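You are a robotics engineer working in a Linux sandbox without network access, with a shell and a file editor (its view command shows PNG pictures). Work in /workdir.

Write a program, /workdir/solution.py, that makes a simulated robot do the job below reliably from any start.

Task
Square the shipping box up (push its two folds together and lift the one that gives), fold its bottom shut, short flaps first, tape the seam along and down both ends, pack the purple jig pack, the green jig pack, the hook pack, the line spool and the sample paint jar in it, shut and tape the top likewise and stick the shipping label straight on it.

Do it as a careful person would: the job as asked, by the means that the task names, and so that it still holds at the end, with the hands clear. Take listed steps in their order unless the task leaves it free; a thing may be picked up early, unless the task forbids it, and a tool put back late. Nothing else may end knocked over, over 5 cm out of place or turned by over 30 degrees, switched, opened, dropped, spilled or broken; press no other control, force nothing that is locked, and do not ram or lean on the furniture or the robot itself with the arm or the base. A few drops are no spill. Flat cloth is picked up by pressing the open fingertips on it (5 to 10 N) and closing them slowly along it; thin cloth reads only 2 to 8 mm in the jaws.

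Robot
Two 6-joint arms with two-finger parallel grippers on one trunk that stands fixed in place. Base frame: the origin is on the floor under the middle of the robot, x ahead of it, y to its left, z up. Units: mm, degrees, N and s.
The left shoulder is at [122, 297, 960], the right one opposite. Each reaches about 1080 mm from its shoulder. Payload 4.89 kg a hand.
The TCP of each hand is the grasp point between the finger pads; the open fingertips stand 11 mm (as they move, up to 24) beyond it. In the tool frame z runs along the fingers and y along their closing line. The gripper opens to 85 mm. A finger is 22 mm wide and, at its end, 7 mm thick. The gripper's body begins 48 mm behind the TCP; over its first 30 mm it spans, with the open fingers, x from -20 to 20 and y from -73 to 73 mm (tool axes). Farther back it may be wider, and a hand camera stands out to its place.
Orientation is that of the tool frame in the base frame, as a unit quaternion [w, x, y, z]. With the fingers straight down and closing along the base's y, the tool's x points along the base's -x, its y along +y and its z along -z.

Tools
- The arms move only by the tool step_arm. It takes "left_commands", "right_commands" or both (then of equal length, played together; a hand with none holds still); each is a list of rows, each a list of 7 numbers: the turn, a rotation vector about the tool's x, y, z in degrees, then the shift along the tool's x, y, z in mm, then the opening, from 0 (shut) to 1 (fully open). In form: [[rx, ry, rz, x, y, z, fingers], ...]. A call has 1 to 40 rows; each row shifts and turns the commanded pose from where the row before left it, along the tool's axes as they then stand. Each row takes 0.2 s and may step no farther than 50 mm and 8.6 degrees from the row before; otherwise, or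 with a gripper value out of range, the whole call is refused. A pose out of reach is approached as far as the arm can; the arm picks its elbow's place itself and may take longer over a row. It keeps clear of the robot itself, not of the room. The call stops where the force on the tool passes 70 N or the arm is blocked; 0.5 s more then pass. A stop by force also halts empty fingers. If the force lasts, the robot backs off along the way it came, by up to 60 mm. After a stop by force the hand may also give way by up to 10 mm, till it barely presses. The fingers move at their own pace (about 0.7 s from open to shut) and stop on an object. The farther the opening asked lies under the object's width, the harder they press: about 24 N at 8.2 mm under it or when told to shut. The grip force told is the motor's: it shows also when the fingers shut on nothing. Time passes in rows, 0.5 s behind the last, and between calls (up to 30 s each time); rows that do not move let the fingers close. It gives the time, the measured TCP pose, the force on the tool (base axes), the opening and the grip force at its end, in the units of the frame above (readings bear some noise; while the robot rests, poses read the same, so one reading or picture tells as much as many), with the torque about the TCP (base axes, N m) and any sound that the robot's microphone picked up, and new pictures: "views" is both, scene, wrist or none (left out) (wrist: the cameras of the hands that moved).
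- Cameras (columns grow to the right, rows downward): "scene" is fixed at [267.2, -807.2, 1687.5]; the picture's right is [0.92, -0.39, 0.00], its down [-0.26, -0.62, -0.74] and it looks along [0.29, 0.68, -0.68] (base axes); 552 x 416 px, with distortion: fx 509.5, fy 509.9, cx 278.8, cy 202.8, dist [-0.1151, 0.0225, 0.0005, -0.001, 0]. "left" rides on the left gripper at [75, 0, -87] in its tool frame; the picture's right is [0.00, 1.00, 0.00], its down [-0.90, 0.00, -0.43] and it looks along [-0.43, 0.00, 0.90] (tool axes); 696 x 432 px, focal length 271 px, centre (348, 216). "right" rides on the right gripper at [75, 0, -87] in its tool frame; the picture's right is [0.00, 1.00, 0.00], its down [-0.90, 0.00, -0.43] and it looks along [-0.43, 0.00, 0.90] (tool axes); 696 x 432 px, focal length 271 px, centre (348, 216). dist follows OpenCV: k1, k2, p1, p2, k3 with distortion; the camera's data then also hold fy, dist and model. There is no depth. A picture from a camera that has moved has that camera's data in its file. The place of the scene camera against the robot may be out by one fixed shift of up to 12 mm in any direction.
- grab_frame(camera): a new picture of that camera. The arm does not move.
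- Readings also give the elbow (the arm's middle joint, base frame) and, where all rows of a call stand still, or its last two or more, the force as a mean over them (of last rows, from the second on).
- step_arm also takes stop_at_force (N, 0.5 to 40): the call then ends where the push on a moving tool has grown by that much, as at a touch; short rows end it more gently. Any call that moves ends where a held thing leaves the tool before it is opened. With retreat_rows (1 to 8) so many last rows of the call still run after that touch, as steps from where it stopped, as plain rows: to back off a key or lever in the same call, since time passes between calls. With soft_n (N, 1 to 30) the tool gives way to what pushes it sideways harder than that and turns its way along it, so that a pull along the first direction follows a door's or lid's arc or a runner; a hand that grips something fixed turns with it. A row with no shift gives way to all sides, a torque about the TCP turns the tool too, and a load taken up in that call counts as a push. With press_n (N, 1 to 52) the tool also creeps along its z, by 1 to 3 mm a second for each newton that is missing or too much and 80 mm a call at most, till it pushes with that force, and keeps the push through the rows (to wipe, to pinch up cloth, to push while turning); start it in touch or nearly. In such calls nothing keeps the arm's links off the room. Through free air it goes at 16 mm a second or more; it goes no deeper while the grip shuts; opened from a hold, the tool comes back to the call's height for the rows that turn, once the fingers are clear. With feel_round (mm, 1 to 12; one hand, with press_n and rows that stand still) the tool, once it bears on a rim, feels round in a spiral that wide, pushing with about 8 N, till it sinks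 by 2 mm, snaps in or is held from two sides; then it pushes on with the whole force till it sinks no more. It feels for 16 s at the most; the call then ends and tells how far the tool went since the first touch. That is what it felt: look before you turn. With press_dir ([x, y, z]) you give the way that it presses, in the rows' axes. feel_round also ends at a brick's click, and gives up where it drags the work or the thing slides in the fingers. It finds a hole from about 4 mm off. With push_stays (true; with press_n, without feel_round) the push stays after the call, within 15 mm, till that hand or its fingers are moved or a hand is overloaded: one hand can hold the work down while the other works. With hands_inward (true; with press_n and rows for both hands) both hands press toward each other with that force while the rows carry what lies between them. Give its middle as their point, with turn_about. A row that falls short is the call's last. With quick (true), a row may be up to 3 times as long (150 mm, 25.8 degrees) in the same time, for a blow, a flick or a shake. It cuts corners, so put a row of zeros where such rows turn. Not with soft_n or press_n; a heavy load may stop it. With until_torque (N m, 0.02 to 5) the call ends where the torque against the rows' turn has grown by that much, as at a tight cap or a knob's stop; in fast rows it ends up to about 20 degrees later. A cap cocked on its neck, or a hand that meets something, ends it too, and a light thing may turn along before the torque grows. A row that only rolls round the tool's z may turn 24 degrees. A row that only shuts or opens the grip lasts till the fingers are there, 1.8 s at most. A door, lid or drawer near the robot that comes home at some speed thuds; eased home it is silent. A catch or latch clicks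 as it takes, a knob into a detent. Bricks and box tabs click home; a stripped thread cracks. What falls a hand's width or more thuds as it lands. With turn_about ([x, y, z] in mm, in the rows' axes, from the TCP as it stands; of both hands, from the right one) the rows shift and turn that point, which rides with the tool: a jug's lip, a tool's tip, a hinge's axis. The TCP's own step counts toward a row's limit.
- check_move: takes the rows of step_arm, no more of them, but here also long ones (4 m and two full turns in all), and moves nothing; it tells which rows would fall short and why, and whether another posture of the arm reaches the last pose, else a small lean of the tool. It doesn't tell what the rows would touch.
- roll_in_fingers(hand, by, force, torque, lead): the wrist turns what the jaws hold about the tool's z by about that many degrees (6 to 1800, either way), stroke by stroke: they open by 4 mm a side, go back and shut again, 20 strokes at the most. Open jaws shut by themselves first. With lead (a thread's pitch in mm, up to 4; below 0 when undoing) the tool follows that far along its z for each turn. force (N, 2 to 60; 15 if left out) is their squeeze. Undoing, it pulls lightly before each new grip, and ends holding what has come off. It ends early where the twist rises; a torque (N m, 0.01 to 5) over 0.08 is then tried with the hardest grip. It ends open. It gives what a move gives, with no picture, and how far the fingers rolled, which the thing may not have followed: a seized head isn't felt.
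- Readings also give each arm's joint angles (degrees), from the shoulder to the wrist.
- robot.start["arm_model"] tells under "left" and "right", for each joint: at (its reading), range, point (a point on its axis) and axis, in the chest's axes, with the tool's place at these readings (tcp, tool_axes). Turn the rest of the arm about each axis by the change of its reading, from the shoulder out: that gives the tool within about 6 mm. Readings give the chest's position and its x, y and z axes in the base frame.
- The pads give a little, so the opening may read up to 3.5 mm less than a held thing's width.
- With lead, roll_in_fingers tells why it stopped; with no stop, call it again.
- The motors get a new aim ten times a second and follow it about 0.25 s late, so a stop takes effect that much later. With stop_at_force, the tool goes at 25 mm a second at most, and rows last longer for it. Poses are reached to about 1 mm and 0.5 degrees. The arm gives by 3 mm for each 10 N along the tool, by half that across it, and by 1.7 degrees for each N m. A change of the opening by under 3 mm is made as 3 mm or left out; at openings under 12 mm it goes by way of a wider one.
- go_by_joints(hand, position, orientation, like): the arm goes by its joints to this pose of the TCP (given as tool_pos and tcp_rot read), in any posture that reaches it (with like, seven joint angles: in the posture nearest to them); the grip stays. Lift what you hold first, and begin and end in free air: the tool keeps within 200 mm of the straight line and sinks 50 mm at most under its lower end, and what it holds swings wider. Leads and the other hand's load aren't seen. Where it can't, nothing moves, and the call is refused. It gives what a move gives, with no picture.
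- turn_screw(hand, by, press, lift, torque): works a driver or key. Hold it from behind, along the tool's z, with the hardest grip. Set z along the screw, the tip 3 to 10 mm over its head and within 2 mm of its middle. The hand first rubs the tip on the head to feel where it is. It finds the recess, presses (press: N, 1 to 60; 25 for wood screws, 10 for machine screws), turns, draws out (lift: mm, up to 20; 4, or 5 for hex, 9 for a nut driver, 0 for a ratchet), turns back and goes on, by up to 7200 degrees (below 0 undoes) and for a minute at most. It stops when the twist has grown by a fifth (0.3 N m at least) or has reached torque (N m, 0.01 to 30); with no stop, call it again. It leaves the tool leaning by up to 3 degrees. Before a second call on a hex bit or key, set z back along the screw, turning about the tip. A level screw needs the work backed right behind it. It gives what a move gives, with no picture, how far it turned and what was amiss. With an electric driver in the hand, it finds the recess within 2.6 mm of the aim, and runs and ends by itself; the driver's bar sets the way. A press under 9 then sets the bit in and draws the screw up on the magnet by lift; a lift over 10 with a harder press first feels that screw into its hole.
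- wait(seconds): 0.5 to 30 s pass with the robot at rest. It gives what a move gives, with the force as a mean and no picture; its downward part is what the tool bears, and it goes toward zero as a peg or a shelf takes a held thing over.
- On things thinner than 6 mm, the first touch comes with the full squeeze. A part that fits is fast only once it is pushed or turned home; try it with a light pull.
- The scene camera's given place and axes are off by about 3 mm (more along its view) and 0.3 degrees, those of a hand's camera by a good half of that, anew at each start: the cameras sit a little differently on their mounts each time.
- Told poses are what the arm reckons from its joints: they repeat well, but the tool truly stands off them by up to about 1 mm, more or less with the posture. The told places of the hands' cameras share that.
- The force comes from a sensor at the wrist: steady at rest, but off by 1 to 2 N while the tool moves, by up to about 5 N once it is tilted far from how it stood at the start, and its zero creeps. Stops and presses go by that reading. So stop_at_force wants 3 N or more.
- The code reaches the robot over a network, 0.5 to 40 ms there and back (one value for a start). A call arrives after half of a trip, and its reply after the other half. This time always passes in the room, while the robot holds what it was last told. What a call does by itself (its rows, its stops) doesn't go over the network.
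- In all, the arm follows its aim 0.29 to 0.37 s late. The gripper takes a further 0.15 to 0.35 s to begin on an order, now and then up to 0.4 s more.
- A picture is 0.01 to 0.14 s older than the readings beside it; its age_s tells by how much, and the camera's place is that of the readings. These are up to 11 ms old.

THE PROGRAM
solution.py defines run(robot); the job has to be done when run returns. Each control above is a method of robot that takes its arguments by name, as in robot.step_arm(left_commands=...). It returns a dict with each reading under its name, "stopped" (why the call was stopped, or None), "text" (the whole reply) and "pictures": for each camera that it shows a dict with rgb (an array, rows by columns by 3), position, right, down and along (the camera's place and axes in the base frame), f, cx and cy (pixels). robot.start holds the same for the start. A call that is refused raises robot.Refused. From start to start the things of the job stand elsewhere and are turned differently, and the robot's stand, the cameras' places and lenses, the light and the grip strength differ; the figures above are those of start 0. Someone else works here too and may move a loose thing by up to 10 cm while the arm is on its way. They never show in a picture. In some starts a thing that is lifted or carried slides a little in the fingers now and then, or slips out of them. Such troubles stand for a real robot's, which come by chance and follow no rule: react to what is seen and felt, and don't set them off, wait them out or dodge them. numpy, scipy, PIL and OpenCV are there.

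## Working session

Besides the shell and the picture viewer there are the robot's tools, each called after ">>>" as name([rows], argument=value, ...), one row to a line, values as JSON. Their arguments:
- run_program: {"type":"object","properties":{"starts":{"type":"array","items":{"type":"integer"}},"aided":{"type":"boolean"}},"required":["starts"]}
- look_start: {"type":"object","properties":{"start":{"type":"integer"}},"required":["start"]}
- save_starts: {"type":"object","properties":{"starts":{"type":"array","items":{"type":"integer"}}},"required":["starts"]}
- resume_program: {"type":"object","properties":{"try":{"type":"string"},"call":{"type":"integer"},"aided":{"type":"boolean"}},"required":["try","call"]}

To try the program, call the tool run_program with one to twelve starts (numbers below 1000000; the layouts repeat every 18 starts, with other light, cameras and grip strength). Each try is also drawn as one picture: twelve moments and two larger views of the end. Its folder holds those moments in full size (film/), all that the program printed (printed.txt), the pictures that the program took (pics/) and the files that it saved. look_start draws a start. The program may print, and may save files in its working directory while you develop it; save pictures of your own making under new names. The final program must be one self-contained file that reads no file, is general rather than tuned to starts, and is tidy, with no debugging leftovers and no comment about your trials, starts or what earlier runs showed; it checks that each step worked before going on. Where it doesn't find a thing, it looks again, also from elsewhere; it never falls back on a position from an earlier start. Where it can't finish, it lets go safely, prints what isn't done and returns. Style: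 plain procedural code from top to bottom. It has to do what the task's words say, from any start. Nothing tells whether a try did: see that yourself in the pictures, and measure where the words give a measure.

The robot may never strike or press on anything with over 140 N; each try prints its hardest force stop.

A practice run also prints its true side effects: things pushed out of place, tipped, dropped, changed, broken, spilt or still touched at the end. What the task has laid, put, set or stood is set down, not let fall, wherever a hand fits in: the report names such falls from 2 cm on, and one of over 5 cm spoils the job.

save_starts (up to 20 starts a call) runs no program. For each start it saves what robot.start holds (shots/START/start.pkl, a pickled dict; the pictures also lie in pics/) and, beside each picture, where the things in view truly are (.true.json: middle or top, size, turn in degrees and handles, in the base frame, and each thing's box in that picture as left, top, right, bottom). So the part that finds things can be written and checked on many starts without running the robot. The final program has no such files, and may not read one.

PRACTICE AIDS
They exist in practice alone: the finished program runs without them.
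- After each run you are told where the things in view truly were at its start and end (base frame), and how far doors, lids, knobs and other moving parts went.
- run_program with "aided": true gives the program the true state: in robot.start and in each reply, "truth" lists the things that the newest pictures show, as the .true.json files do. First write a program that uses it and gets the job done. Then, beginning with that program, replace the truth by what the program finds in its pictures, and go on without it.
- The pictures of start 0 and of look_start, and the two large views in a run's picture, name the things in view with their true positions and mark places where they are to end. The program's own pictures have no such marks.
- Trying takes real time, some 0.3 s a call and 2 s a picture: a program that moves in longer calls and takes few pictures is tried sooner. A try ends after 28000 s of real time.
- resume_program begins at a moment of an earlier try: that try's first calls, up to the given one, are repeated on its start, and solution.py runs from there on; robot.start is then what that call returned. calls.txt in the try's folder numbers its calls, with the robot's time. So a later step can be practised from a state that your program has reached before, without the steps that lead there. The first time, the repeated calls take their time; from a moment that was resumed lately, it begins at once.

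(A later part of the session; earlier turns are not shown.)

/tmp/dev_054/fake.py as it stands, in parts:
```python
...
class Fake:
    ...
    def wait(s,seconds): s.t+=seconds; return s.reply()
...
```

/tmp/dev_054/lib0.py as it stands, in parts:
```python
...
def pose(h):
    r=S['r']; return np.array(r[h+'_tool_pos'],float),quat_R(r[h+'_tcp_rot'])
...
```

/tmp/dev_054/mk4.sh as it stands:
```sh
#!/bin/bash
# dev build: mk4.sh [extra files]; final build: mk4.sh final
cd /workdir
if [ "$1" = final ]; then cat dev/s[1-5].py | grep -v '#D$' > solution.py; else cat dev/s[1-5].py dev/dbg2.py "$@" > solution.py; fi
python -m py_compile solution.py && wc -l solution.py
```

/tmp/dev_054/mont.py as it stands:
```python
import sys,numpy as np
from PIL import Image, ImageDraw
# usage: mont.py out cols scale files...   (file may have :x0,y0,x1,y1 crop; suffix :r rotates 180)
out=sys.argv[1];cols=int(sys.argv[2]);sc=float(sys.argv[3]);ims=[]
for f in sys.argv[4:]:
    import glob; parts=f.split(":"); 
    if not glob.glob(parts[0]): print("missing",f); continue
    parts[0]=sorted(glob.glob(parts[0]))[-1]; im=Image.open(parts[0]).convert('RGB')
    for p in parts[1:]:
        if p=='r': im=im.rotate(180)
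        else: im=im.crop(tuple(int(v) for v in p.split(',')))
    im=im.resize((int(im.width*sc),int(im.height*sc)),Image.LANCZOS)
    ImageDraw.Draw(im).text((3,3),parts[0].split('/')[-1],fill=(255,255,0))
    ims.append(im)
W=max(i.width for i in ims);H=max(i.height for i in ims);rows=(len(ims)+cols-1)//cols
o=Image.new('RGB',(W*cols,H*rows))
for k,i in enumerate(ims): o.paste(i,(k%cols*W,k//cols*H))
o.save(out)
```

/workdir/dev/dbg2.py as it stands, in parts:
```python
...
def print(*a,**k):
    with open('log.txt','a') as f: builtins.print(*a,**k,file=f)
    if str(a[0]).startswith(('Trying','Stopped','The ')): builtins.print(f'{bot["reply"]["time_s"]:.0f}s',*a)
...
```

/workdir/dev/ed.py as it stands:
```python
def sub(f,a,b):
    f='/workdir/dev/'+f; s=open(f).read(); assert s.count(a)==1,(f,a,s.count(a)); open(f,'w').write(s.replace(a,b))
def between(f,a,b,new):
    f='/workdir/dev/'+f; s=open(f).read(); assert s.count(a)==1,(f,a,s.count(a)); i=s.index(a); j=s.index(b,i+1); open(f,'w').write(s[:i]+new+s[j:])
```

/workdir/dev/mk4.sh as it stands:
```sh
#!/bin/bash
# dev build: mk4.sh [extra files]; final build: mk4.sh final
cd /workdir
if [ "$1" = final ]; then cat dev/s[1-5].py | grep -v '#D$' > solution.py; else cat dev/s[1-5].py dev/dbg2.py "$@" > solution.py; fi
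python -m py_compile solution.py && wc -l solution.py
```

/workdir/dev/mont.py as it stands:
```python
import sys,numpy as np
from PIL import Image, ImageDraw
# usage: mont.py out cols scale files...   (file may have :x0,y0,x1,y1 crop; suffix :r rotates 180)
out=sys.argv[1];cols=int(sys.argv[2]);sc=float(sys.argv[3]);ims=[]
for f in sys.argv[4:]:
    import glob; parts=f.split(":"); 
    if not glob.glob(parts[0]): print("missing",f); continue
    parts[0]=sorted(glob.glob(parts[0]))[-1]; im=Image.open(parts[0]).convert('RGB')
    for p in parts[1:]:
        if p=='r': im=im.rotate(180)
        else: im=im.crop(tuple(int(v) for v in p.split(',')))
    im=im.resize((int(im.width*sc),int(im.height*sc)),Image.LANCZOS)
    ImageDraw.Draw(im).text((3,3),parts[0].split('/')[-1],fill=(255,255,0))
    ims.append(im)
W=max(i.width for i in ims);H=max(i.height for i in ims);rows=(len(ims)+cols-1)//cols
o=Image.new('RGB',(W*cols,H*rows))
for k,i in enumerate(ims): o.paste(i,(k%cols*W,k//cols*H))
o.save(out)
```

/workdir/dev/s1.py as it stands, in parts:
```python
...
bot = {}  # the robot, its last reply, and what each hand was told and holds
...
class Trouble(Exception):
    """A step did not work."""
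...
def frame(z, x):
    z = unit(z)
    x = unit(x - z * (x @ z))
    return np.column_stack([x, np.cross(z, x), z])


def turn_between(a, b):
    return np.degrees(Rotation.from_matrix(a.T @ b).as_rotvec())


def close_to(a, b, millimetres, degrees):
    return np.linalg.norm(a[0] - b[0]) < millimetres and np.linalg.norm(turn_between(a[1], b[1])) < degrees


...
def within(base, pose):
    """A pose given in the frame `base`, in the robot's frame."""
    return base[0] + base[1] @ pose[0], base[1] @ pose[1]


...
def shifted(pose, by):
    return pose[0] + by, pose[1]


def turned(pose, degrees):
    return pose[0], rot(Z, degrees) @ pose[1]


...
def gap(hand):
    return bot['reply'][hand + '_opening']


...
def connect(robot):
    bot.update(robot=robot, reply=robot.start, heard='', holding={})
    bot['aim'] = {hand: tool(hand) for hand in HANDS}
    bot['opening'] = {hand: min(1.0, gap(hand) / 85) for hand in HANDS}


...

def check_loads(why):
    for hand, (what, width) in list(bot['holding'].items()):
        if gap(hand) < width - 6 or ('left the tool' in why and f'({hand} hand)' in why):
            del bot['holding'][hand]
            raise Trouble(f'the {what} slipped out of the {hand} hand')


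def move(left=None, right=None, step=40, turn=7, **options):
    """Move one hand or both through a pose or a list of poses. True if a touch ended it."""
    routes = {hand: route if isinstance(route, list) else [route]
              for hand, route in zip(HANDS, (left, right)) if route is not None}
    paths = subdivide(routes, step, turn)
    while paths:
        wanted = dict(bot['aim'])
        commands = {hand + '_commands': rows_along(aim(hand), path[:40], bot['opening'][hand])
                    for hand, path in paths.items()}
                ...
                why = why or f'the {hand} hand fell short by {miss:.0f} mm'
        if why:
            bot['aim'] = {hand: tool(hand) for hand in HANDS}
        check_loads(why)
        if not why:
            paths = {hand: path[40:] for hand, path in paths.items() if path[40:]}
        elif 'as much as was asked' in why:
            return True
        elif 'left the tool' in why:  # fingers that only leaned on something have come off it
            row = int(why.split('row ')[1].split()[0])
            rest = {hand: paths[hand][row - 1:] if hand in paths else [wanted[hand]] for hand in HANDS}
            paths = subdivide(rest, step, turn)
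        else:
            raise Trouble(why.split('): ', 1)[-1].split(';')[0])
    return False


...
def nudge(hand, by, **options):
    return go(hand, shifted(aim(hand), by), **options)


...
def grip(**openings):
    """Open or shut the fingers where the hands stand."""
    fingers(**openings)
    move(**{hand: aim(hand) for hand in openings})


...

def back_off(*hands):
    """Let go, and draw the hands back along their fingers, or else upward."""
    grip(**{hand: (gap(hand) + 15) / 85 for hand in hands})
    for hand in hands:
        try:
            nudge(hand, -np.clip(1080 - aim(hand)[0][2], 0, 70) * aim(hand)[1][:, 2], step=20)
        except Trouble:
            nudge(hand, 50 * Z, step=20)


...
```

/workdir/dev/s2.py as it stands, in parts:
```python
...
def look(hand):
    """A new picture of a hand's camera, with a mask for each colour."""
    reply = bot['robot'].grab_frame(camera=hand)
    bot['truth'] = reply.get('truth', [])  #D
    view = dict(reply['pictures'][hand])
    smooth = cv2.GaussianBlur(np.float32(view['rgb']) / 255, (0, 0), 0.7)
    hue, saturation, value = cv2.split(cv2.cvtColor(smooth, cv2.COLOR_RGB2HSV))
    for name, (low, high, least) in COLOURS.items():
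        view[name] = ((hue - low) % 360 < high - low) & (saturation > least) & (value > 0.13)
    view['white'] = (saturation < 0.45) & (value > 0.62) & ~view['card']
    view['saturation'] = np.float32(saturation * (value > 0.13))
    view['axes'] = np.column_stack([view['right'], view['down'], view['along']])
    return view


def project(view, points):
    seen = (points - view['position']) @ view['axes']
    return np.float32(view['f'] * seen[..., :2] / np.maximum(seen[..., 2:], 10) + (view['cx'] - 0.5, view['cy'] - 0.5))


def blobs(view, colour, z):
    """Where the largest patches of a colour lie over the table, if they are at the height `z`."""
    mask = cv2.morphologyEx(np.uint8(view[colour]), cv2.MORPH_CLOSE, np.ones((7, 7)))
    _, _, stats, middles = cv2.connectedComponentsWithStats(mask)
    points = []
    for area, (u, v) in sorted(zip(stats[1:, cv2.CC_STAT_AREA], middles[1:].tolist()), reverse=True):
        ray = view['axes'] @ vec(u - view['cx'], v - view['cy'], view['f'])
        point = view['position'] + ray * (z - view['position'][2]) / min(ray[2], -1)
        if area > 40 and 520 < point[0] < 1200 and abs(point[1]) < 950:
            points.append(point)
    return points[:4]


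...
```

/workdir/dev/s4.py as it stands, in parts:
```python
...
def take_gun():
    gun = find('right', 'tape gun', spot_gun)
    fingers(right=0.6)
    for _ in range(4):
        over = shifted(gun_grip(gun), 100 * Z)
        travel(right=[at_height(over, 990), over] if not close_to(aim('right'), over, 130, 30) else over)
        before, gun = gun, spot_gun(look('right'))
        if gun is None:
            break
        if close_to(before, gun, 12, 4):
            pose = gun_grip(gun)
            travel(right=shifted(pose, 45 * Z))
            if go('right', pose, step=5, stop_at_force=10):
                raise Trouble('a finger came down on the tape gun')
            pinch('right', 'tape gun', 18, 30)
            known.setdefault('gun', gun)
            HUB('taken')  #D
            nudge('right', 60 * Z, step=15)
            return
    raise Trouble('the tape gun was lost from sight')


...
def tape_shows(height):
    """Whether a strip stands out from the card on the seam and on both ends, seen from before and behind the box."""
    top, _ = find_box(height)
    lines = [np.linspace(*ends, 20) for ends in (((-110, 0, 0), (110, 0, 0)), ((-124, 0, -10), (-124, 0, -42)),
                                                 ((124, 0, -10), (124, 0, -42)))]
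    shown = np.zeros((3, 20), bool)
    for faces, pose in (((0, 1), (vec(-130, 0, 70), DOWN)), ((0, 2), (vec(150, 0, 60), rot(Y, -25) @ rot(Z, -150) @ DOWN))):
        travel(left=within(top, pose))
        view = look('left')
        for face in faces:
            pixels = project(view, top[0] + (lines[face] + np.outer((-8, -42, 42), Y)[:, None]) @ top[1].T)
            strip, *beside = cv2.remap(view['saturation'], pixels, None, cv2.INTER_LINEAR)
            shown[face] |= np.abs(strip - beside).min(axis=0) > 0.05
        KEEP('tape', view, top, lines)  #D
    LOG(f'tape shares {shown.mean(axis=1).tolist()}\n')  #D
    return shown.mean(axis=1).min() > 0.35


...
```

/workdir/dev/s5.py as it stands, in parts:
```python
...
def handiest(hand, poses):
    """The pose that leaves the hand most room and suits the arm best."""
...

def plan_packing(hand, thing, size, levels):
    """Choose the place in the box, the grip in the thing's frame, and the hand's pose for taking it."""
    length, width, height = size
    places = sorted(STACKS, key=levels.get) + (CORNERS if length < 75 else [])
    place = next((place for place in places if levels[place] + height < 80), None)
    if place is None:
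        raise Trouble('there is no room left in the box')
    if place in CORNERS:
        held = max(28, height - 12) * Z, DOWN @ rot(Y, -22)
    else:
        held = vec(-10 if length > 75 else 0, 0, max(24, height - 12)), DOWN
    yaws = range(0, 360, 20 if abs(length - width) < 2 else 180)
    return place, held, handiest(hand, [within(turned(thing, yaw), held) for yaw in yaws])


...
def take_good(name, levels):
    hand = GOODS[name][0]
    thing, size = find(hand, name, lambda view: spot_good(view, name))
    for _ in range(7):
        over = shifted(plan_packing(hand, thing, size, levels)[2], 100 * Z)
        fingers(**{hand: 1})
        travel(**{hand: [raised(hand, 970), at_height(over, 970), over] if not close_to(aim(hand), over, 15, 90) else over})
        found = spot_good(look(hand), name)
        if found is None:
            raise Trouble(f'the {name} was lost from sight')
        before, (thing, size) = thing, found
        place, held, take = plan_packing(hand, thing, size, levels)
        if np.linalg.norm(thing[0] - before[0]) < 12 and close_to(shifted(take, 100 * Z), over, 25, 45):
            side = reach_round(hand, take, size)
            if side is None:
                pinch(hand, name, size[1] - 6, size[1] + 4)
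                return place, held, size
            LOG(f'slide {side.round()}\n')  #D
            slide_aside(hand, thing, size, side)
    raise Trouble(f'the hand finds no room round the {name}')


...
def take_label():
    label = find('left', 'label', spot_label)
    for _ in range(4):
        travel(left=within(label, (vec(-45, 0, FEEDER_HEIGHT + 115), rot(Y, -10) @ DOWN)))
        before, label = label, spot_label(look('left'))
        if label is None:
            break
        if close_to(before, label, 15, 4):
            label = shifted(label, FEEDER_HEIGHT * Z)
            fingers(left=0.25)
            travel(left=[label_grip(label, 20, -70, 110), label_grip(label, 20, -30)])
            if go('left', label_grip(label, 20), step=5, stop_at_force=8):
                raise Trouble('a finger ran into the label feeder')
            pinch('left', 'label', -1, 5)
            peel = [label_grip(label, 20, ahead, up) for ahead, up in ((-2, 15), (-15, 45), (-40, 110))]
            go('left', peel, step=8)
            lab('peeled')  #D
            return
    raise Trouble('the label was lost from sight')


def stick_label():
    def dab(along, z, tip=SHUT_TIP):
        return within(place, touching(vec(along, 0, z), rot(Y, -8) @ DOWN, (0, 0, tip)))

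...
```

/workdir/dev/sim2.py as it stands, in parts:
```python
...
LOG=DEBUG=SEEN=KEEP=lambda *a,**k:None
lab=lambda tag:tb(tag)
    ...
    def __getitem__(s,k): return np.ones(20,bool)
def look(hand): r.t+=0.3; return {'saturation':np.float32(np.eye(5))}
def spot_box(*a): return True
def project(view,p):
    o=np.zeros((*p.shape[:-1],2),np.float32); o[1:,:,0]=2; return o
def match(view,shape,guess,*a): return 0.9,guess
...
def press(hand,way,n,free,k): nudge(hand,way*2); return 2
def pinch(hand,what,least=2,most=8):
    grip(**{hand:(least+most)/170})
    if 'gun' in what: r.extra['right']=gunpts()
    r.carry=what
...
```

```bash
cd /workdir; sed -n '/== 4/,$p' runs/062_start11/log.txt | cut -c1-230 | grep -v "^0\.[0-9]* .*\(hook\|spool\|jar\)"; grep "tape shares" runs/062_start1*/log.txt; echo;  sed -n '/== 4/,$p' runs/062_start14/log.txt | head -16 | cut -c1-200; python dev/mont.py /tmp/m.png 2 0.9 $(ls runs/062_start11/seen_*label.jpg | tail -2) $(ls runs/062_start11/pics/*left.png | tail -4 | head -2)
```

```text
== 4 t=325.7 
[box inside 0.63 [748. 129.] -11 err [-3.  2.] -0.1]
[ping label 0.84 [906. 453.] -12 err [1. 2.] -0.2]
0.68 0.48 0.32 [e jig pack 0.68 [791. 486.] -128 err [2. 2.] -1.1]
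0.77 0.31 [e jig pack 0.77 [790. 486.] -127 err [1. 2.] -0.4]
slide [ 63. -29.  45.]
-0.4@0.0 3.3@1.8 3.5@2.4 5.5@2.9 0.72 0.38 0.45 [e jig pack 0.72 [766. 497.] 50 err [0. 3.] -0.2]
0.71 0.31 [e jig pack 0.71 [767. 497.] 50 err [1. 3.] -0.2]
first 36 purple jig pack (33, -18) level 36 [0. 0. 1.] gap 44.9
0.67 0.41 0.56 [n jig pack 0.67 [767. 651.] 63 err [1. 2.] 1.3]
0.71 0.37 [n jig pack 0.71 [766. 651.] 63 err [-0.  2.] 0.6]
first 33 green jig pack (-33, -18) level 33 [-0.  0.  1.] gap 48.0
first 65 hook pack (-33, -18) level 64 [-0. -0.  2.] gap 40.8
first 61 line spool (33, -18) level 61 [ 0. -0.  2.] gap 54.0
first 62 sample paint jar (33, 52) level 62 [-0.  0.  0.] gap 46.8
packed t=524 l[0,1,0]o85 r[0,-1,0]o85 fw[733, 37, 787] th:88 fB:90 in[751, 127, 748]y169
== 5 t=524.3 
[box inside 0.65 [747. 129.] -11 err [-4.  2.] -0.1]
pre t=535 l[0,0,0]o85 r[2,1,-2]o0 
mid t=539 l[1,-1,3]o85 r[3,0,4]o0 fw[734, 38, 787] bB:90 th:88 in[751, 128, 748]y169 lT:69 rB:90 rT:84
short t=541 l[-1,-1,6]o86 r[1,0,-2]o0 fw[734, 38, 787] bB:90 th:88 in[751, 128, 748]y169 lT:90 rB:90 rT:89
gripA t=549 l[0,0,5]o86 r[3,-2,-4]o4 
A t=553 l[0,0,4]o86 r[6,3,-2]o4 fw[734, 38, 787] bB:90 th:88 fT:74 in[751, 128, 748]y169 lT:90 rB:90 rT:90
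B t=562 l[-3,2,5]o46 r[6,-4,-4]o4 fw[734, 33, 787] bB:90 bT:69 th:88 fT:74 in[753, 123, 748]y168 lT:89 rB:90 rT:89
8.3@0.0 14.2@4.3 19.0@6.5 flat t=569 l[-5,4,19]o47 r[5,0,-5]o8 fw[734, 33, 787] bB:90 bT:90 th:88 fT:90 in[753, 123, 748]y168 lT:90 rB:90 rT:90
== 6 t=570.9 
[d tape gun 0.69 [ 950. -241.] -7]
[d tape gun 0.54 [ 949. -242.] -7]
hub taken 288,126 n16955 gap 23.1
[box inside 0.39 [751. 124.] -12 err [-2.  1.] -0.2]
hub far 288,127 n16901 gap 23.1
3.5@0.0 8.5@6.0 rips 4 [ 6.  1. -1.]
9.9@0.0 rips 2 [ 1. -0. 10.]
  !611.5 stopped in row 2 (left hand): the held thing left the tool
15.8@0.0 20.4@1.7 brace t=620 l[-4,0,21]o46 r[3,1,8]o23 
12.1@0.0 8.8@-2.1 rips 6 [2. 0. 5.]
3.9@0.0 6.9@4.1 rips 3 [-6.  2. -1.]
cut heard: snap
taped t=651 l[-3,-1,21]o46 r[3,1,-5]o23 bB:90 bT:90 th:88 fT:90 in[754, 123, 748]y168 lB:90 lT:90 rB:90
  !652.2 stopped in row 2 (left hand): the held thing left the tool
hub back 291,124 n17389 gap 23.1
[d tape gun 0.55 [ 949. -242.] -7 err [-3. -1.] 0.5]
[box inside 0.69 [750. 126.] -12 err [-4.  3.] 0.3]
tape shares [0.75, 1.0, 0.95]
== 7 t=687.5 
[box inside 0.67 [750. 125.] -12 err [-4.  2.] 0.1]
[ping label 0.85 [906. 453.] -12 err [1. 2.] -0.2]
[ping label 0.83 [907. 452.] -12 err [2. 1.] -0.2]
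  !708.6 stopped in row 7 (left hand): the held thing left the tool
Trying again, as the label slipped out of the left hand.
[ping label 0.30 [1063.  331.] -26 err [ 383. -103.] 73.4]
[ping label 0.17 [1022.  323.] -6 err [340.  34.] 83.6]
[ping label 0.25 [1018.  323.] -12 err [ 291. -271.] 85.5]
[ping label 0.26 [1016.  355.] -26 err [ 406. -115.] 69.8]
Trying again, as the label is not to be seen.
[ping label 0.30 [1064.  330.] -26 err [ 373. -104.] 69.4]
[ping label 0.18 [1022.  323.] -6 err [329.  35.] 88.2]
[ping label 0.19 [1018.  320.] -9 err [ 284. -278.] 82.0]
[ping label 0.25 [1015.  359.] -25 err [ 400. -112.] 53.1]
Stopped, as the label is not to be seen. Not done: labelling.
stopped t=734 l[0,1,-1]o85 r[-1,-1,1]o51 fw[735, 33, 787] bT:90 th:88 fT:90 in[754, 123, 748]y168 rT:90
runs/062_start11/log.txt:tape shares [0.8, 1.0, 1.0]
runs/062_start11/log.txt:tape shares [0.75, 1.0, 0.95]
runs/062_start14/log.txt:tape shares [0.9, 1.0, 1.0]

== 4 t=328.0 
[box inside 0.61 [746. 127.] -11 err [-5. -0.] -0.3]
[ping label 0.87 [956. 486.] 11 err [ 2. -2.] -0.1]
0.67 0.52 0.30 0.67 0.52 [e jig pack 0.67 [838. 537.] -95 err [ 3. -0.] -0.4]
0.71 0.31 [e jig pack 0.71 [836. 538.] 85 err [1. 1.] -0.3]
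slide [ 66. -21.  45.]
0.0@0.0 3.8@1.7 3.6@2.1 5.8@2.5 0.74 0.36 0.36 [e jig pack 0.74 [813. 545.] -93 err [1. 0.] -0.5]
0.62 [e jig pack 0.62 [812. 540.] 88 err [-0. -5.] -0.5]
0.74 0.33 0.31 [e jig pack 0.74 [812. 545.] -93 err [0. 0.] -0.5]
0.69 0.31 [e jig pack 0.69 [812. 542.] 88 err [-0. -3.] -0.5]
0.76 0.33 0.30 0.74 0.34 0.30 [e jig pack 0.76 [812. 546.] -93 err [0. 1.] -0.5]
0.67 [e jig pack 0.67 [812. 542.] 88 err [ 0. -3.] -0.5]
Trying again, as the hand finds no room round the purple jig pack.
[box inside 0.61 [746. 126.] -11 err [-5. -1.] -0.4]
0.64 0.54 0.64 0.55 [e jig pack 0.64 [815. 544.] -93 err [ 3. -1.] -1.2]
0.56 [e jig pack 0.56 [812. 540.] -93 err [-0. -5.] -0.5]
```

View /tmp/m.png

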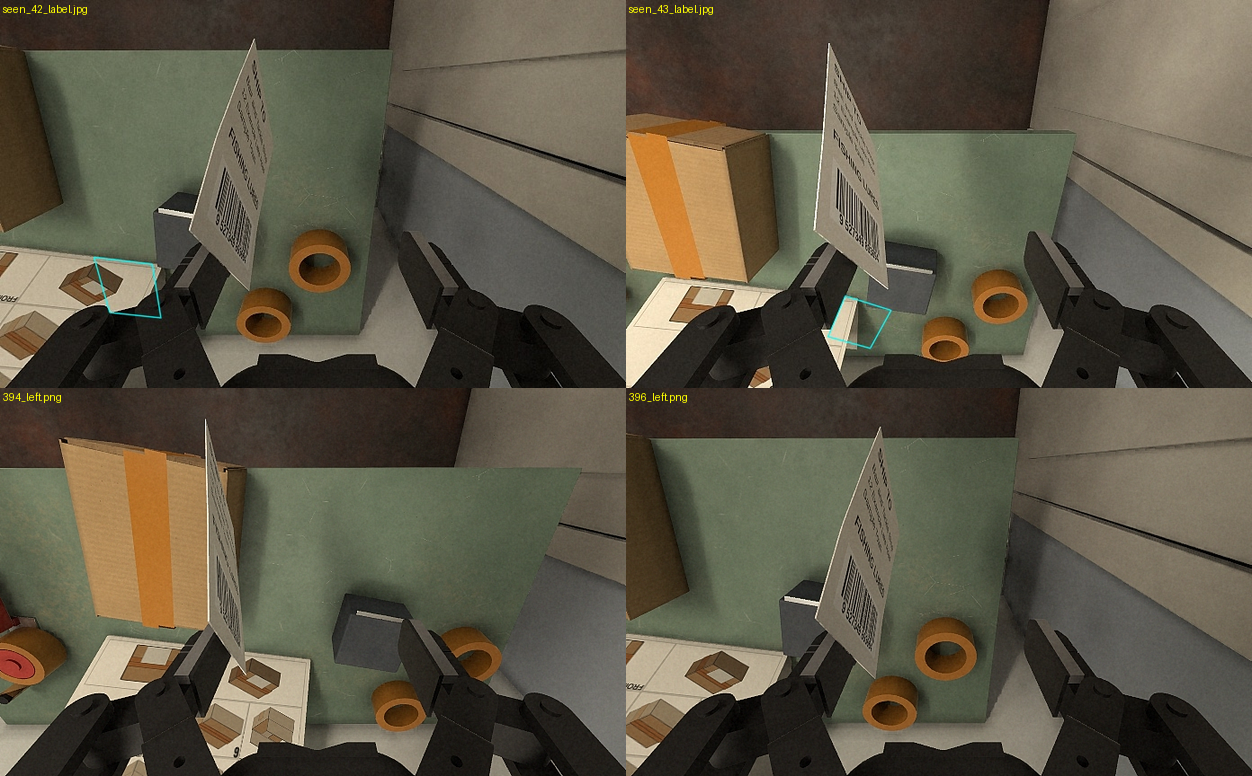

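```bash
cd /workdir; grep -n " 3[3-6][0-9]\." runs/062_start11/calls.txt | cut -d: -f2 | tr '\n' ';'; echo; grep -h "level" runs/0[56]*/log.txt runs/054*/printed.txt | cut -c1-100; python - <<'E'
import json,glob
for f in sorted(glob.glob('runs/062_start11/pics/*left.png'))[17:34]: print(f.split('/')[-1],end=' ')
E
```

```text
149 331.0 s step_arm;150 331.0 s grab_frame;151 333.2 s step_arm;152 333.2 s grab_frame;153 334.5 s step_arm;154 335.6 s step_arm;155 335.6 s grab_frame;156 339.0 s step_arm;157 339.0 s grab_frame;158 342.2 s step_arm;159 344.1 s step_arm;160 345.0 s step_arm;161 345.8 s step_arm;162 346.7 s step_arm;163 348.6 s step_arm;164 349.5 s step_arm;165 353.8 s step_arm;166 353.8 s grab_frame;167 356.0 s step_arm;168 356.0 s grab_frame;169 357.4 s step_arm;170 360.1 s step_arm;171 362.0 s step_arm;172 369.3 s step_arm;
purple jig pack (33, -18) level 36 [-0. -0.  1.] gap 48.5
green jig pack (-33, -18) level 35 [-0.  0.  1.] gap 47.3
hook pack (-33, -18) level 60 [0. 1. 1.] gap 40.0
line spool (33, -18) level 59 [-1.  0.  0.] gap 53.6
sample paint jar (33, 52) level 63 [ 0.  0. -0.] gap 47.6
purple jig pack (33, -18) level 36 [-0.  1.  1.] gap 48.8
green jig pack (-33, -18) level 36 [1. 1. 0.] gap 49.2
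hook pack (33, -18) level 59 [1. 0. 1.] gap 41.2
line spool (-33, -18) level 70 [-1. -0.  1.] gap 54.0
sample paint jar (33, 52) level 63 [ 1.  1. -0.] gap 47.6
first 36 purple jig pack (33, -18) level 36 [ 0. -0.  0.] gap 49.1
first 37 green jig pack (-33, -18) level 36 [ 0. -0.  0.] gap 49.1
first 60 hook pack (33, -18) level 60 [ 0. -1.  0.] gap 41.2
first 58 line spool (-33, -18) level 58 [-1. -2.  1.] gap 53.6
first 63 sample paint jar (33, 52) level 63 [ 1. -3.  1.] gap 47.5
first 36 purple jig pack (33, -18) level 36 [0. 0. 1.] gap 44.9
first 33 green jig pack (-33, -18) level 33 [-0.  0.  1.] gap 48.0
first 65 hook pack (-33, -18) level 64 [-0. -0.  2.] gap 40.8
first 61 line spool (33, -18) level 61 [ 0. -0.  2.] gap 54.0
first 62 sample paint jar (33, 52) level 62 [-0.  0.  0.] gap 46.8
purple jig pack (33, -18) level 35 [-1. -0.  1.] gap 49.3
green jig pack (-33, -18) level 36 [-1.  0.  1.] gap 49.3
hook pack (33, -18) level 59 [-1. -0.  1.] gap 41.3
line spool (-33, -18) level 60 [-0.  0.  1.] gap 53.1
sample paint jar (33, 52) level 68 [1. 0. 2.] gap 47.4
179_left.png 183_left.png 185_left.png 188_left.png 191_left.png 200_left.png 202_left.png 215_left.png 218_left.png 220_left.png 232_left.png 270_left.png 273_left.png 285_left.png 286_left.png 288_left.png 292_left.png 
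```

```bash
cd /workdir; cat > dev/e41.py <<'E'
def run(robot):
    connect(robot)
    for w in (51,50,49,48,47,45):
        grip(left=58/85); grip(left=w/85); a=(gap('left'),bot['reply']['left_grip_force'])
        bot['reply']=robot.wait(seconds=2)
        builtins.print(w,a,gap('left'),bot['reply']['left_grip_force'])
    grip(left=58/85)
    for k in range(2):
        grip(left=0); builtins.print(gap('left'),bot['reply']['left_grip_force'])
        bot['reply']=robot.wait(seconds=3); builtins.print(gap('left'),bot['reply']['left_grip_force'],bot['reply']['text'][-200:] if k==0 else '')
        nudge('left',15*Z,step=8); builtins.print('up',gap('left')); nudge('left',-15*Z,step=5)
        grip(left=72/85)
    nudge('left',60*Z)
E
dev/mk4.sh dev/e41.py
```

```text
1257 solution.py
```

>>> resume_program(try="062_start11", call=170, aided=true)

```text
start 11: the program ran to its end; ended at 412 s after 30 calls; force stops 0; side effects: wo purple broken; picture: runs/063_start11/film.png
truly, at the start (base frame, mm): shipping box middle [824.0, 240.0, 742.0], turned -90.0 degrees; jig pack middle [789.0, 484.0, 754.0], turned 53.0 degrees; shipping box inside top [784.0, 240.0, 833.0], turned -90.0 degrees; jig pack middle [766.0, 649.0, 754.0], turned 62.0 degrees; hook pack middle [742.0, -149.0, 752.0], turned 101.0 degrees; line spool middle [739.0, -242.0, 752.0], turned 79.0 degrees; sample paint jar middle [690.0, 465.0, 767.0], turned 63.0 degrees; shipping label middle [905.0, 451.0, 815.0], turned -102.0 degrees; shipping box left bottom flap middle [737.0, 270.0, 749.0], turned to 0.0 degrees (shut 90.0, open 0.0); shipping box front bottom flap middle [733.0, 240.0, 742.0], turned to 0.0 degrees (shut 90.0, open 0.0); shipping box left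 wall middle [824.0, 270.0, 749.0], turned to 2.0 degrees (shut 90.0, open 0.0); label feeder middle [923.0, 448.0, 777.0], turned -102.0 degrees; shipping box back bottom flap middle [733.0, 60.0, 752.0], turned to 0.0 degrees (shut 90.0, open 0.0)
truly, at the end (base frame, mm): shipping box middle [733.0, 37.0, 787.0], turned 169.0 degrees; jig pack middle [765.0, 495.0, 754.0], turned 50.0 degrees; shipping box inside top [751.0, 127.0, 748.0], turned 169.0 degrees; jig pack middle [766.0, 649.0, 754.0], turned 62.0 degrees; hook pack middle [742.0, -149.0, 752.0], turned 101.0 degrees; line spool middle [739.0, -242.0, 752.0], turned 79.0 degrees; sample paint jar middle [690.0, 465.0, 767.0], turned 63.0 degrees; shipping label middle [905.0, 451.0, 815.0], turned -102.0 degrees; label feeder middle [923.0, 448.0, 777.0], turned -102.0 degrees; shipping box back wall middle [762.0, 219.0, 787.0], turned to 92.1 degrees (shut 90.0, open 0.0); shipping box back top flap middle [762.0, 218.0, 879.0], turned to 0.8 degrees (shut 90.0, open 0.0); spare tape roll middle [997.0, 650.0, 764.0], turned -90.0 degrees; shipping box back bottom flap middle [753.0, 174.0, 742.0], turned to 90.2 degrees (shut 90.0, open 0.0); shipping box front top flap middle [733.0, 38.0, 879.0], turned to 0.9 degrees (shut 90.0, open 0.0); shipping box right bottom flap middle [673.0, 144.0, 746.0], turned to 89.9 degrees (shut 90.0, open 0.0); shipping box right wall middle [628.0, 151.0, 787.0], turned to 87.9 degrees (shut 90.0, open 0.0)
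truly, parts that move: shipping box left bottom flap turns from 90 (shut) to 0 (open) degrees: 0 at the start, -0.3 to 135.7 on the way, 89.9 at the end; shipping box front bottom flap turns from 90 (shut) to 0 (open) degrees: 0 at the start, -4.9 to 90.3 on the way, 90.2 at the end; shipping box left wall turns from 90 (shut) to 0 (open) degrees: 2 at the start, 2 to 133 on the way, 87.9 at the end; shipping box back bottom flap turns from 90 (shut) to 0 (open) degrees: 0 at the start, -0.4 to 90.3 on the way, 90.2 at the end; shipping box right bottom flap turns from 90 (shut) to 0 (open) degrees: -0 at the start, -0.5 to 133.9 on the way, 89.9 at the end; shipping box left top flap turns from 90 (shut) to 0 (open) degrees: 0 at the start, 0 to 0 on the way, 0 at the end; shipping box front top flap turns from 90 (shut) to 0 (open) degrees: 0 at the start, 0 to 1.1 on the way, 0.9 at the end; shipping box right wall turns from 90 (shut) to 0 (open) degrees: 2 at the start, 2 to 133 on the way, 87.9 at the end
51 (51.2, 0.1) 51.2 0.0
50 (50.4, 0.1) 50.4 0.1
49 (50.1, 2.1) 50.1 2.0
48 (49.7, 5.9) 49.7 6.3
47 (49.7, 7.3) 49.7 7.3
45 (49.1, 14.8) 49.1 14.8
45.2 35.5
45.2 34.9 ight_joint angles: [6.9, 9.9, 0.0, 88.3, 98.0, 90.0, 6.8]
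right_elbow: [131.0, -403.9, 1379.0]
chest position: [-0.2, 0.1, 960.1]
chest axes: [[1.0, 0.0, 0.0001], [0.0, 1.0, 0.0], [-0.0001, 0.0, 1.0]]
up 45.2
44.5 36.2
44.5 36.1 
up 45.6
```

```bash
cd /workdir; python - <<'E'
exec(open('dev/ed.py').read())
between('s1.py','def check_loads','def move','''def check_loads():
    for hand, (what, least) in list(bot['holding'].items()):
        if gap(hand) < least:
            del bot['holding'][hand]
            raise Trouble(f'the {what} slipped out of the {hand} hand')


''')
sub('s1.py',"check_loads(why)","check_loads()")
sub('s1.py',"# fingers that only leaned on something have come off it","# also told when fingers come off what they leaned on, so their gap decides")
between('s1.py','def pinch','def back_off','''def pinch(hand, what, width=4, opening=0):
    """Close the fingers to an opening in mm, and check by their gap that they hold the thing."""
    grip(**{hand: opening / 85})
    least = opening + 0.35 * (width - opening)
    if not least < gap(hand) < width + 6:
        raise Trouble(f'the {hand} hand missed the {what}')
    bot['holding'][hand] = what, least


''')
sub('s4.py',"pinch('right', 'tape gun', 18, 30)","pinch('right', 'tape gun', 23)")
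sub('s5.py',"def plan_packing(hand, thing, size, levels):\n    \"\"\"Choose the place in the box, the grip in the thing's frame, and the hand's pose for taking it.\"\"\"",
"def plan_packing(thing, size, levels):\n    \"\"\"Choose the place in the box and the grip in the thing's frame. Gives also the poses that take it so.\"\"\"")
sub('s5.py',"return place, held, handiest(hand, [within(turned(thing, yaw), held) for yaw in yaws])","return place, held, [within(turned(thing, yaw), held) for yaw in yaws]")
sub('s5.py',"over = shifted(plan_packing(hand, thing, size, levels)[2], 100 * Z)","over = shifted(handiest(hand, plan_packing(thing, size, levels)[2]), 100 * Z)")
sub('s5.py',"""        before, (thing, size) = thing, found
        place, held, take = plan_packing(hand, thing, size, levels)
        if np.linalg.norm(thing[0] - before[0]) < 12 and close_to(shifted(take, 100 * Z), over, 25, 45):""",
"""        thing, size = found
        place, held, takes = plan_packing(thing, size, levels)
        take = min(takes, key=lambda pose: np.linalg.norm(turn_between(pose[1], over[1])))
        if close_to(shifted(take, 100 * Z), over, 15, 15):""")
sub('s5.py',"pinch(hand, name, size[1] - 6, size[1] + 4)","pinch(hand, name, size[1], size[1] - 4)  # a full grip would crush a pack")
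sub('s5.py',"""            pinch('left', 'label', -1, 5)
""","""            grip(left=0)
""")
sub('sim2.py',"""def pinch(hand,what,least=2,most=8):
    grip(**{hand:(least+most)/170})""","""def pinch(hand,what,width=4,opening=0):
    grip(**{hand:width/85})""")
E
grep -n "peeled\|laid\|^out\|label" runs/054_start0/printed.txt; ls runs/054_start0/pics | grep png | tail -9 | tr '\n' ' '; python dev/mont.py /tmp/m.png 3 0.6 $(ls runs/054_start0/pics/*left.png | tail -6)
```

```text
3:[ping label 0.85 [906. 538.] -31 err [-3. -4.] -0.3]
54:[ping label 0.86 [906. 538.] -31 err [-3. -4.] -0.3]
55:[ping label 0.82 [906. 540.] -31 err [-3. -2.] -0.3]
56:peeled ([864.0, 570.0, 892.0], -121.0, 40) 0.3
57:laid ([739.0, 77.0, 847.0], -102.0, 2) 0.3
64:[ping label 0.66 [733.  75.] -13 err [-2. -3.] 0.2]
65:The box is packed, taped and labelled.
365_right.png 368_left.png 370_left.png 373_left.png 375_left.png 380_left.png 383_left.png 388_left.png 415_left.png 
```

View /tmp/m.png

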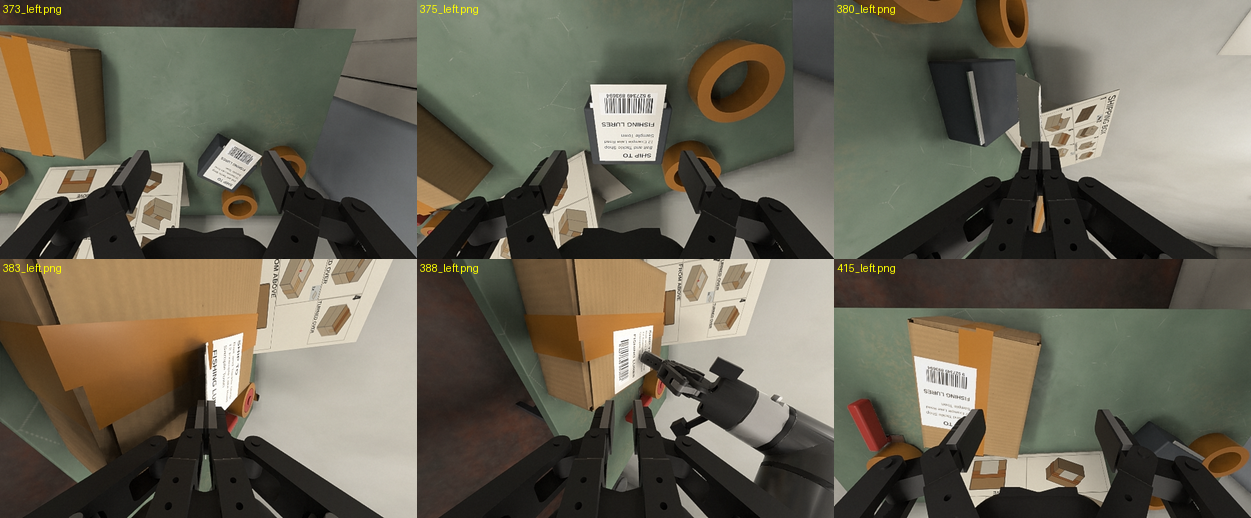

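```bash
cd /workdir; python - <<'E'
exec(open('dev/ed.py').read())
sub('s5.py',"""            lab('peeled')  #D
""","""            lab('peeled')  #D
            view = look('left')
            spots = label[0] + np.array([(x, y, 0) for x in range(-30, 51, 10) for y in range(-35, 36, 10)]) @ label[1].T
            LOG(f'white {sample(view, "white", spots).mean():.2f}\\n')  #D
            if sample(view, 'white', spots).mean() > 0.5:
                raise Trouble('the label stayed on its feeder')
""")
sub('s2.py',"""def blobs(""","""def sample(view, layer, points):
    return cv2.remap(np.float32(view[layer]), np.array(project(view, points), ndmin=3), None, cv2.INTER_LINEAR)


def blobs(""")
sub('s2.py',"np.float32(saturation * (value > 0.13))","saturation * (value > 0.13)")
sub('s4.py',"""            pixels = project(view, top[0] + (lines[face] + np.outer((-8, -42, 42), Y)[:, None]) @ top[1].T)
            strip, *beside = cv2.remap(view['saturation'], pixels, None, cv2.INTER_LINEAR)
""","""            spots = lines[face] + np.outer((-8, -42, 42), Y)[:, None]
            strip, *beside = sample(view, 'saturation', top[0] + spots @ top[1].T)
""")
sub('sim2.py',"return {'saturation':np.float32(np.eye(5))}","return {'saturation':np.float32(np.eye(5)),'white':np.zeros((5,5))}")
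sub('sim2.py',"o[1:,:,0]=2; return o","o[1:,...,0]=2; return o")
E
python dev/sim2.py 11 14 2>&1 | cut -c1-170 | grep -A1 "slide\|The\|Stop\|Error"; dev/mk4.sh
```

```text
slide purple [ 63. -29.  45.]
The box is packed, taped and labelled.
11 [0, 81, 143, 233, 269, 434, 474, 564] 643 264
slide purple [ 66. -21.  45.]
The box is packed, taped and labelled.
14 [0, 82, 144, 240, 275, 435, 475, 572] 651 265
1255 solution.py
```

>>> run_program(starts=[11,14,3,9], aided=true)

```text
start 11: the program ran to its end; ended at 796 s after 369 calls; force stops 0; side effects: none; picture: runs/064_start11/film.png
truly, at the start (base frame, mm): shipping box middle [824.0, 240.0, 742.0], turned -90.0 degrees; jig pack middle [789.0, 484.0, 754.0], turned 53.0 degrees; shipping box inside top [784.0, 240.0, 833.0], turned -90.0 degrees; jig pack middle [766.0, 649.0, 754.0], turned 62.0 degrees; hook pack middle [742.0, -149.0, 752.0], turned 101.0 degrees; line spool middle [739.0, -242.0, 752.0], turned 79.0 degrees; sample paint jar middle [690.0, 465.0, 767.0], turned 63.0 degrees; shipping label middle [905.0, 451.0, 815.0], turned -102.0 degrees; shipping box left bottom flap middle [737.0, 270.0, 749.0], turned to 0.0 degrees (shut 90.0, open 0.0); shipping box front bottom flap middle [733.0, 240.0, 742.0], turned to 0.0 degrees (shut 90.0, open 0.0); shipping box left wall middle [824.0, 270.0, 749.0], turned to 2.0 degrees (shut 90.0, open 0.0); label feeder middle [923.0, 448.0, 777.0], turned -102.0 degrees; shipping box back bottom flap middle [733.0, 60.0, 752.0], turned to 0.0 degrees (shut 90.0, open 0.0)
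truly, at the end (base frame, mm): shipping box middle [729.0, 34.0, 787.0], turned 168.0 degrees; shipping label middle [733.0, 83.0, 835.0], turned -102.0 degrees; shipping box front top flap middle [739.0, 79.0, 833.0], turned to 90.0 degrees (shut 90.0, open 0.0); shipping box back top flap middle [753.0, 170.0, 833.0], turned to 90.0 degrees (shut 90.0, open 0.0); shipping box back wall middle [762.0, 215.0, 787.0], turned to 92.0 degrees (shut 90.0, open 0.0); shipping box right top flap middle [672.0, 142.0, 829.0], turned to 89.7 degrees (shut 90.0, open 0.0); label feeder middle [923.0, 448.0, 777.0], turned -102.0 degrees
truly, parts that move: shipping box left bottom flap turns from 90 (shut) to 0 (open) degrees: 0 at the start, -0.2 to 136.6 on the way, 89.7 at the end; shipping box front bottom flap turns from 90 (shut) to 0 (open) degrees: 0 at the start, -1.5 to 90.3 on the way, 90 at the end; shipping box left wall turns from 90 (shut) to 0 (open) degrees: 2 at the start, 2 to 132.7 on the way, 88 at the end; shipping box back bottom flap turns from 90 (shut) to 0 (open) degrees: 0 at the start, -0.2 to 90.3 on the way, 90 at the end; shipping box right bottom flap turns from 90 (shut) to 0 (open) degrees: -0 at the start, -0.6 to 133 on the way, 89.7 at the end; shipping box left top flap turns from 90 (shut) to 0 (open) degrees: 0 at the start, 0 to 90.4 on the way, 89.7 at the end; shipping box front top flap turns from 90 (shut) to 0 (open) degrees: 0 at the start, 0 to 90.1 on the way, 90 at the end; shipping box right wall turns from 90 (shut) to 0 (open) degrees: 2 at the start, 2 to 132.7 on the way, 88 at the end
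591s Trying again, as the tape gun slipped out of the right hand.
796s The box is packed, taped and labelled.

start 14: the program ran to its end; ended at 777 s after 365 calls; force stops 0; side effects: none; picture: runs/064_start14/film.png
truly, at the start (base frame, mm): shipping box middle [834.0, 238.0, 742.0], turned -94.0 degrees; jig pack middle [835.0, 537.0, 754.0], turned 85.0 degrees; shipping box inside top [794.0, 241.0, 833.0], turned -94.0 degrees; jig pack middle [800.0, 428.0, 754.0], turned 18.0 degrees; hook pack middle [734.0, -152.0, 752.0], turned -145.0 degrees; line spool middle [686.0, -281.0, 752.0], turned -53.0 degrees; sample paint jar middle [698.0, 687.0, 767.0], turned 52.0 degrees; shipping label middle [954.0, 488.0, 815.0], turned -79.0 degrees; shipping box back bottom flap middle [731.0, 64.0, 752.0], turned to 0.0 degrees (shut 90.0, open 0.0); shipping box right bottom flap middle [733.0, 34.0, 745.0], turned to -0.0 degrees (shut 90.0, open 0.0); shipping box back wall middle [822.0, 58.0, 752.0], turned to 178.0 degrees (shut 90.0, open 0.0); shipping box left bottom flap middle [749.0, 274.0, 749.0], turned to 0.0 degrees (shut 90.0, open 0.0); shipping box front bottom flap middle [743.0, 244.0, 742.0], turned to 0.0 degrees (shut 90.0, open 0.0)
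truly, at the end (base frame, mm): shipping box middle [733.0, 31.0, 787.0], turned 169.0 degrees; shipping label middle [735.0, 81.0, 835.0], turned -102.0 degrees; shipping box front top flap middle [742.0, 76.0, 833.0], turned to 90.1 degrees (shut 90.0, open 0.0); shipping box back wall middle [764.0, 212.0, 787.0], turned to 92.0 degrees (shut 90.0, open 0.0); shipping box back top flap middle [755.0, 167.0, 833.0], turned to 90.1 degrees (shut 90.0, open 0.0); shipping box right top flap middle [674.0, 138.0, 829.0], turned to 89.9 degrees (shut 90.0, open 0.0)
truly, parts that move: shipping box back bottom flap turns from 90 (shut) to 0 (open) degrees: 0 at the start, -0.3 to 90.3 on the way, 90 at the end; shipping box right bottom flap turns from 90 (shut) to 0 (open) degrees: -0 at the start, -1 to 135.5 on the way, 89.8 at the end; shipping box back wall turns from 90 (shut) to 0 (open) degrees: 178 at the start, 46.3 to 178 on the way, 92 at the end; shipping box left bottom flap turns from 90 (shut) to 0 (open) degrees: 0 at the start, -1.1 to 136.6 on the way, 89.7 at the end; shipping box front bottom flap turns from 90 (shut) to 0 (open) degrees: 0 at the start, -1.5 to 90.3 on the way, 90 at the end; shipping box left wall turns from 90 (shut) to 0 (open) degrees: 2 at the start, 2 to 133.7 on the way, 88 at the end; shipping box left top flap turns from 90 (shut) to 0 (open) degrees: 0 at the start, 0 to 90 on the way, 89.9 at the end; shipping box back top flap turns from 90 (shut) to 0 (open) degrees: 0 at the start, -0.6 to 90.3 on the way, 90.1 at the end
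777s The box is packed, taped and labelled.

start 3: the program ran to its end; ended at 752 s after 353 calls; force stops 0; side effects: none; picture: runs/064_start3/film.png
truly, at the start (base frame, mm): shipping box middle [824.0, 290.0, 742.0], turned -90.0 degrees; jig pack middle [753.0, 537.0, 754.0], turned 134.0 degrees; shipping box inside top [784.0, 290.0, 833.0], turned -90.0 degrees; jig pack middle [722.0, 674.0, 754.0], turned 66.0 degrees; hook pack middle [727.0, -44.0, 752.0], turned 156.0 degrees; line spool middle [822.0, -275.0, 752.0], turned 91.0 degrees; sample paint jar middle [852.0, 694.0, 767.0], turned 85.0 degrees; shipping label middle [890.0, 503.0, 815.0], turned -71.0 degrees; shipping box left bottom flap middle [736.0, 320.0, 749.0], turned to 0.0 degrees (shut 90.0, open 0.0); shipping box front bottom flap middle [733.0, 290.0, 742.0], turned to 0.0 degrees (shut 90.0, open 0.0); label feeder middle [907.0, 509.0, 777.0], turned -71.0 degrees; shipping box left wall middle [824.0, 320.0, 749.0], turned to 2.0 degrees (shut 90.0, open 0.0); shipping box back bottom flap middle [733.0, 110.0, 752.0], turned to 0.0 degrees (shut 90.0, open 0.0)
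truly, at the end (base frame, mm): shipping box middle [734.0, 32.0, 787.0], turned 169.0 degrees; shipping label middle [737.0, 80.0, 835.0], turned -101.0 degrees; shipping box front top flap middle [743.0, 77.0, 833.0], turned to 90.1 degrees (shut 90.0, open 0.0); label feeder middle [907.0, 509.0, 777.0], turned -71.0 degrees; shipping box back wall middle [763.0, 213.0, 787.0], turned to 92.1 degrees (shut 90.0, open 0.0); shipping box back top flap middle [754.0, 168.0, 833.0], turned to 90.1 degrees (shut 90.0, open 0.0); shipping box right top flap middle [674.0, 138.0, 829.0], turned to 89.9 degrees (shut 90.0, open 0.0)
truly, parts that move: shipping box left bottom flap turns from 90 (shut) to 0 (open) degrees: 0 at the start, -0.1 to 135.4 on the way, 89.7 at the end; shipping box front bottom flap turns from 90 (shut) to 0 (open) degrees: 0 at the start, -1.4 to 90.3 on the way, 90 at the end; shipping box left wall turns from 90 (shut) to 0 (open) degrees: 2 at the start, 2 to 133.3 on the way, 87.9 at the end; shipping box back bottom flap turns from 90 (shut) to 0 (open) degrees: 0 at the start, -0.2 to 90.3 on the way, 90 at the end; shipping box left top flap turns from 90 (shut) to 0 (open) degrees: 0 at the start, 0 to 90.6 on the way, 89.9 at the end; shipping box front top flap turns from 90 (shut) to 0 (open) degrees: 0 at the start, 0 to 90.3 on the way, 90.1 at the end; shipping box back wall turns from 90 (shut) to 0 (open) degrees: 178 at the start, 46.7 to 178 on the way, 92.1 at the end; shipping box back top flap turns from 90 (shut) to 0 (open) degrees: 0 at the start, -0.5 to 90.3 on the way, 90.1 at the end
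752s The box is packed, taped and labelled.

start 9: the program ran to its end; ended at 760 s after 361 calls; force stops 0; side effects: none; picture: runs/064_start9/film.png
truly, at the start (base frame, mm): jig pack middle [726.0, 594.0, 754.0], turned 167.0 degrees; shipping box inside top [734.0, 340.0, 833.0], turned -90.0 degrees; jig pack middle [787.0, 502.0, 754.0], turned -14.0 degrees; hook pack middle [711.0, -78.0, 752.0], turned 62.0 degrees; line spool middle [716.0, -212.0, 752.0], turned 111.0 degrees; sample paint jar middle [804.0, 697.0, 767.0], turned 66.0 degrees; shipping label middle [912.0, 580.0, 815.0], turned -84.0 degrees; shipping box back bottom flap middle [683.0, 160.0, 752.0], turned to 0.0 degrees (shut 90.0, open 0.0); shipping box left bottom flap middle [687.0, 370.0, 749.0], turned to 0.0 degrees (shut 90.0, open 0.0); shipping box front bottom flap middle [683.0, 340.0, 742.0], turned to 0.0 degrees (shut 90.0, open 0.0); shipping box left wall middle [774.0, 370.0, 749.0], turned to 2.0 degrees (shut 90.0, open 0.0)
truly, at the end (base frame, mm): shipping box middle [731.0, 32.0, 787.0], turned 168.0 degrees; shipping label middle [733.0, 82.0, 835.0], turned -102.0 degrees; shipping box front top flap middle [741.0, 77.0, 833.0], turned to 90.1 degrees (shut 90.0, open 0.0); shipping box back wall middle [764.0, 213.0, 787.0], turned to 92.1 degrees (shut 90.0, open 0.0); shipping box back top flap middle [754.0, 169.0, 833.0], turned to 90.1 degrees (shut 90.0, open 0.0); shipping box right top flap middle [673.0, 140.0, 829.0], turned to 89.9 degrees (shut 90.0, open 0.0)
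truly, parts that move: shipping box back bottom flap turns from 90 (shut) to 0 (open) degrees: 0 at the start, -0.2 to 90.3 on the way, 90 at the end; shipping box left bottom flap turns from 90 (shut) to 0 (open) degrees: 0 at the start, -0.9 to 136.4 on the way, 89.7 at the end; shipping box front bottom flap turns from 90 (shut) to 0 (open) degrees: 0 at the start, -1.5 to 90.3 on the way, 90 at the end; shipping box left wall turns from 90 (shut) to 0 (open) degrees: 2 at the start, 2 to 133 on the way, 87.9 at the end; shipping box left top flap turns from 90 (shut) to 0 (open) degrees: 0 at the start, 0 to 90.3 on the way, 89.9 at the end; shipping box front top flap turns from 90 (shut) to 0 (open) degrees: 0 at the start, 0 to 90.3 on the way, 90.1 at the end; shipping box back wall turns from 90 (shut) to 0 (open) degrees: 178 at the start, 47 to 178 on the way, 92.1 at the end; shipping box back top flap turns from 90 (shut) to 0 (open) degrees: 0 at the start, -0.9 to 90.3 on the way, 90.1 at the end
12s Trying again, as a fingertip came down on something.
760s The box is packed, taped and labelled.
```

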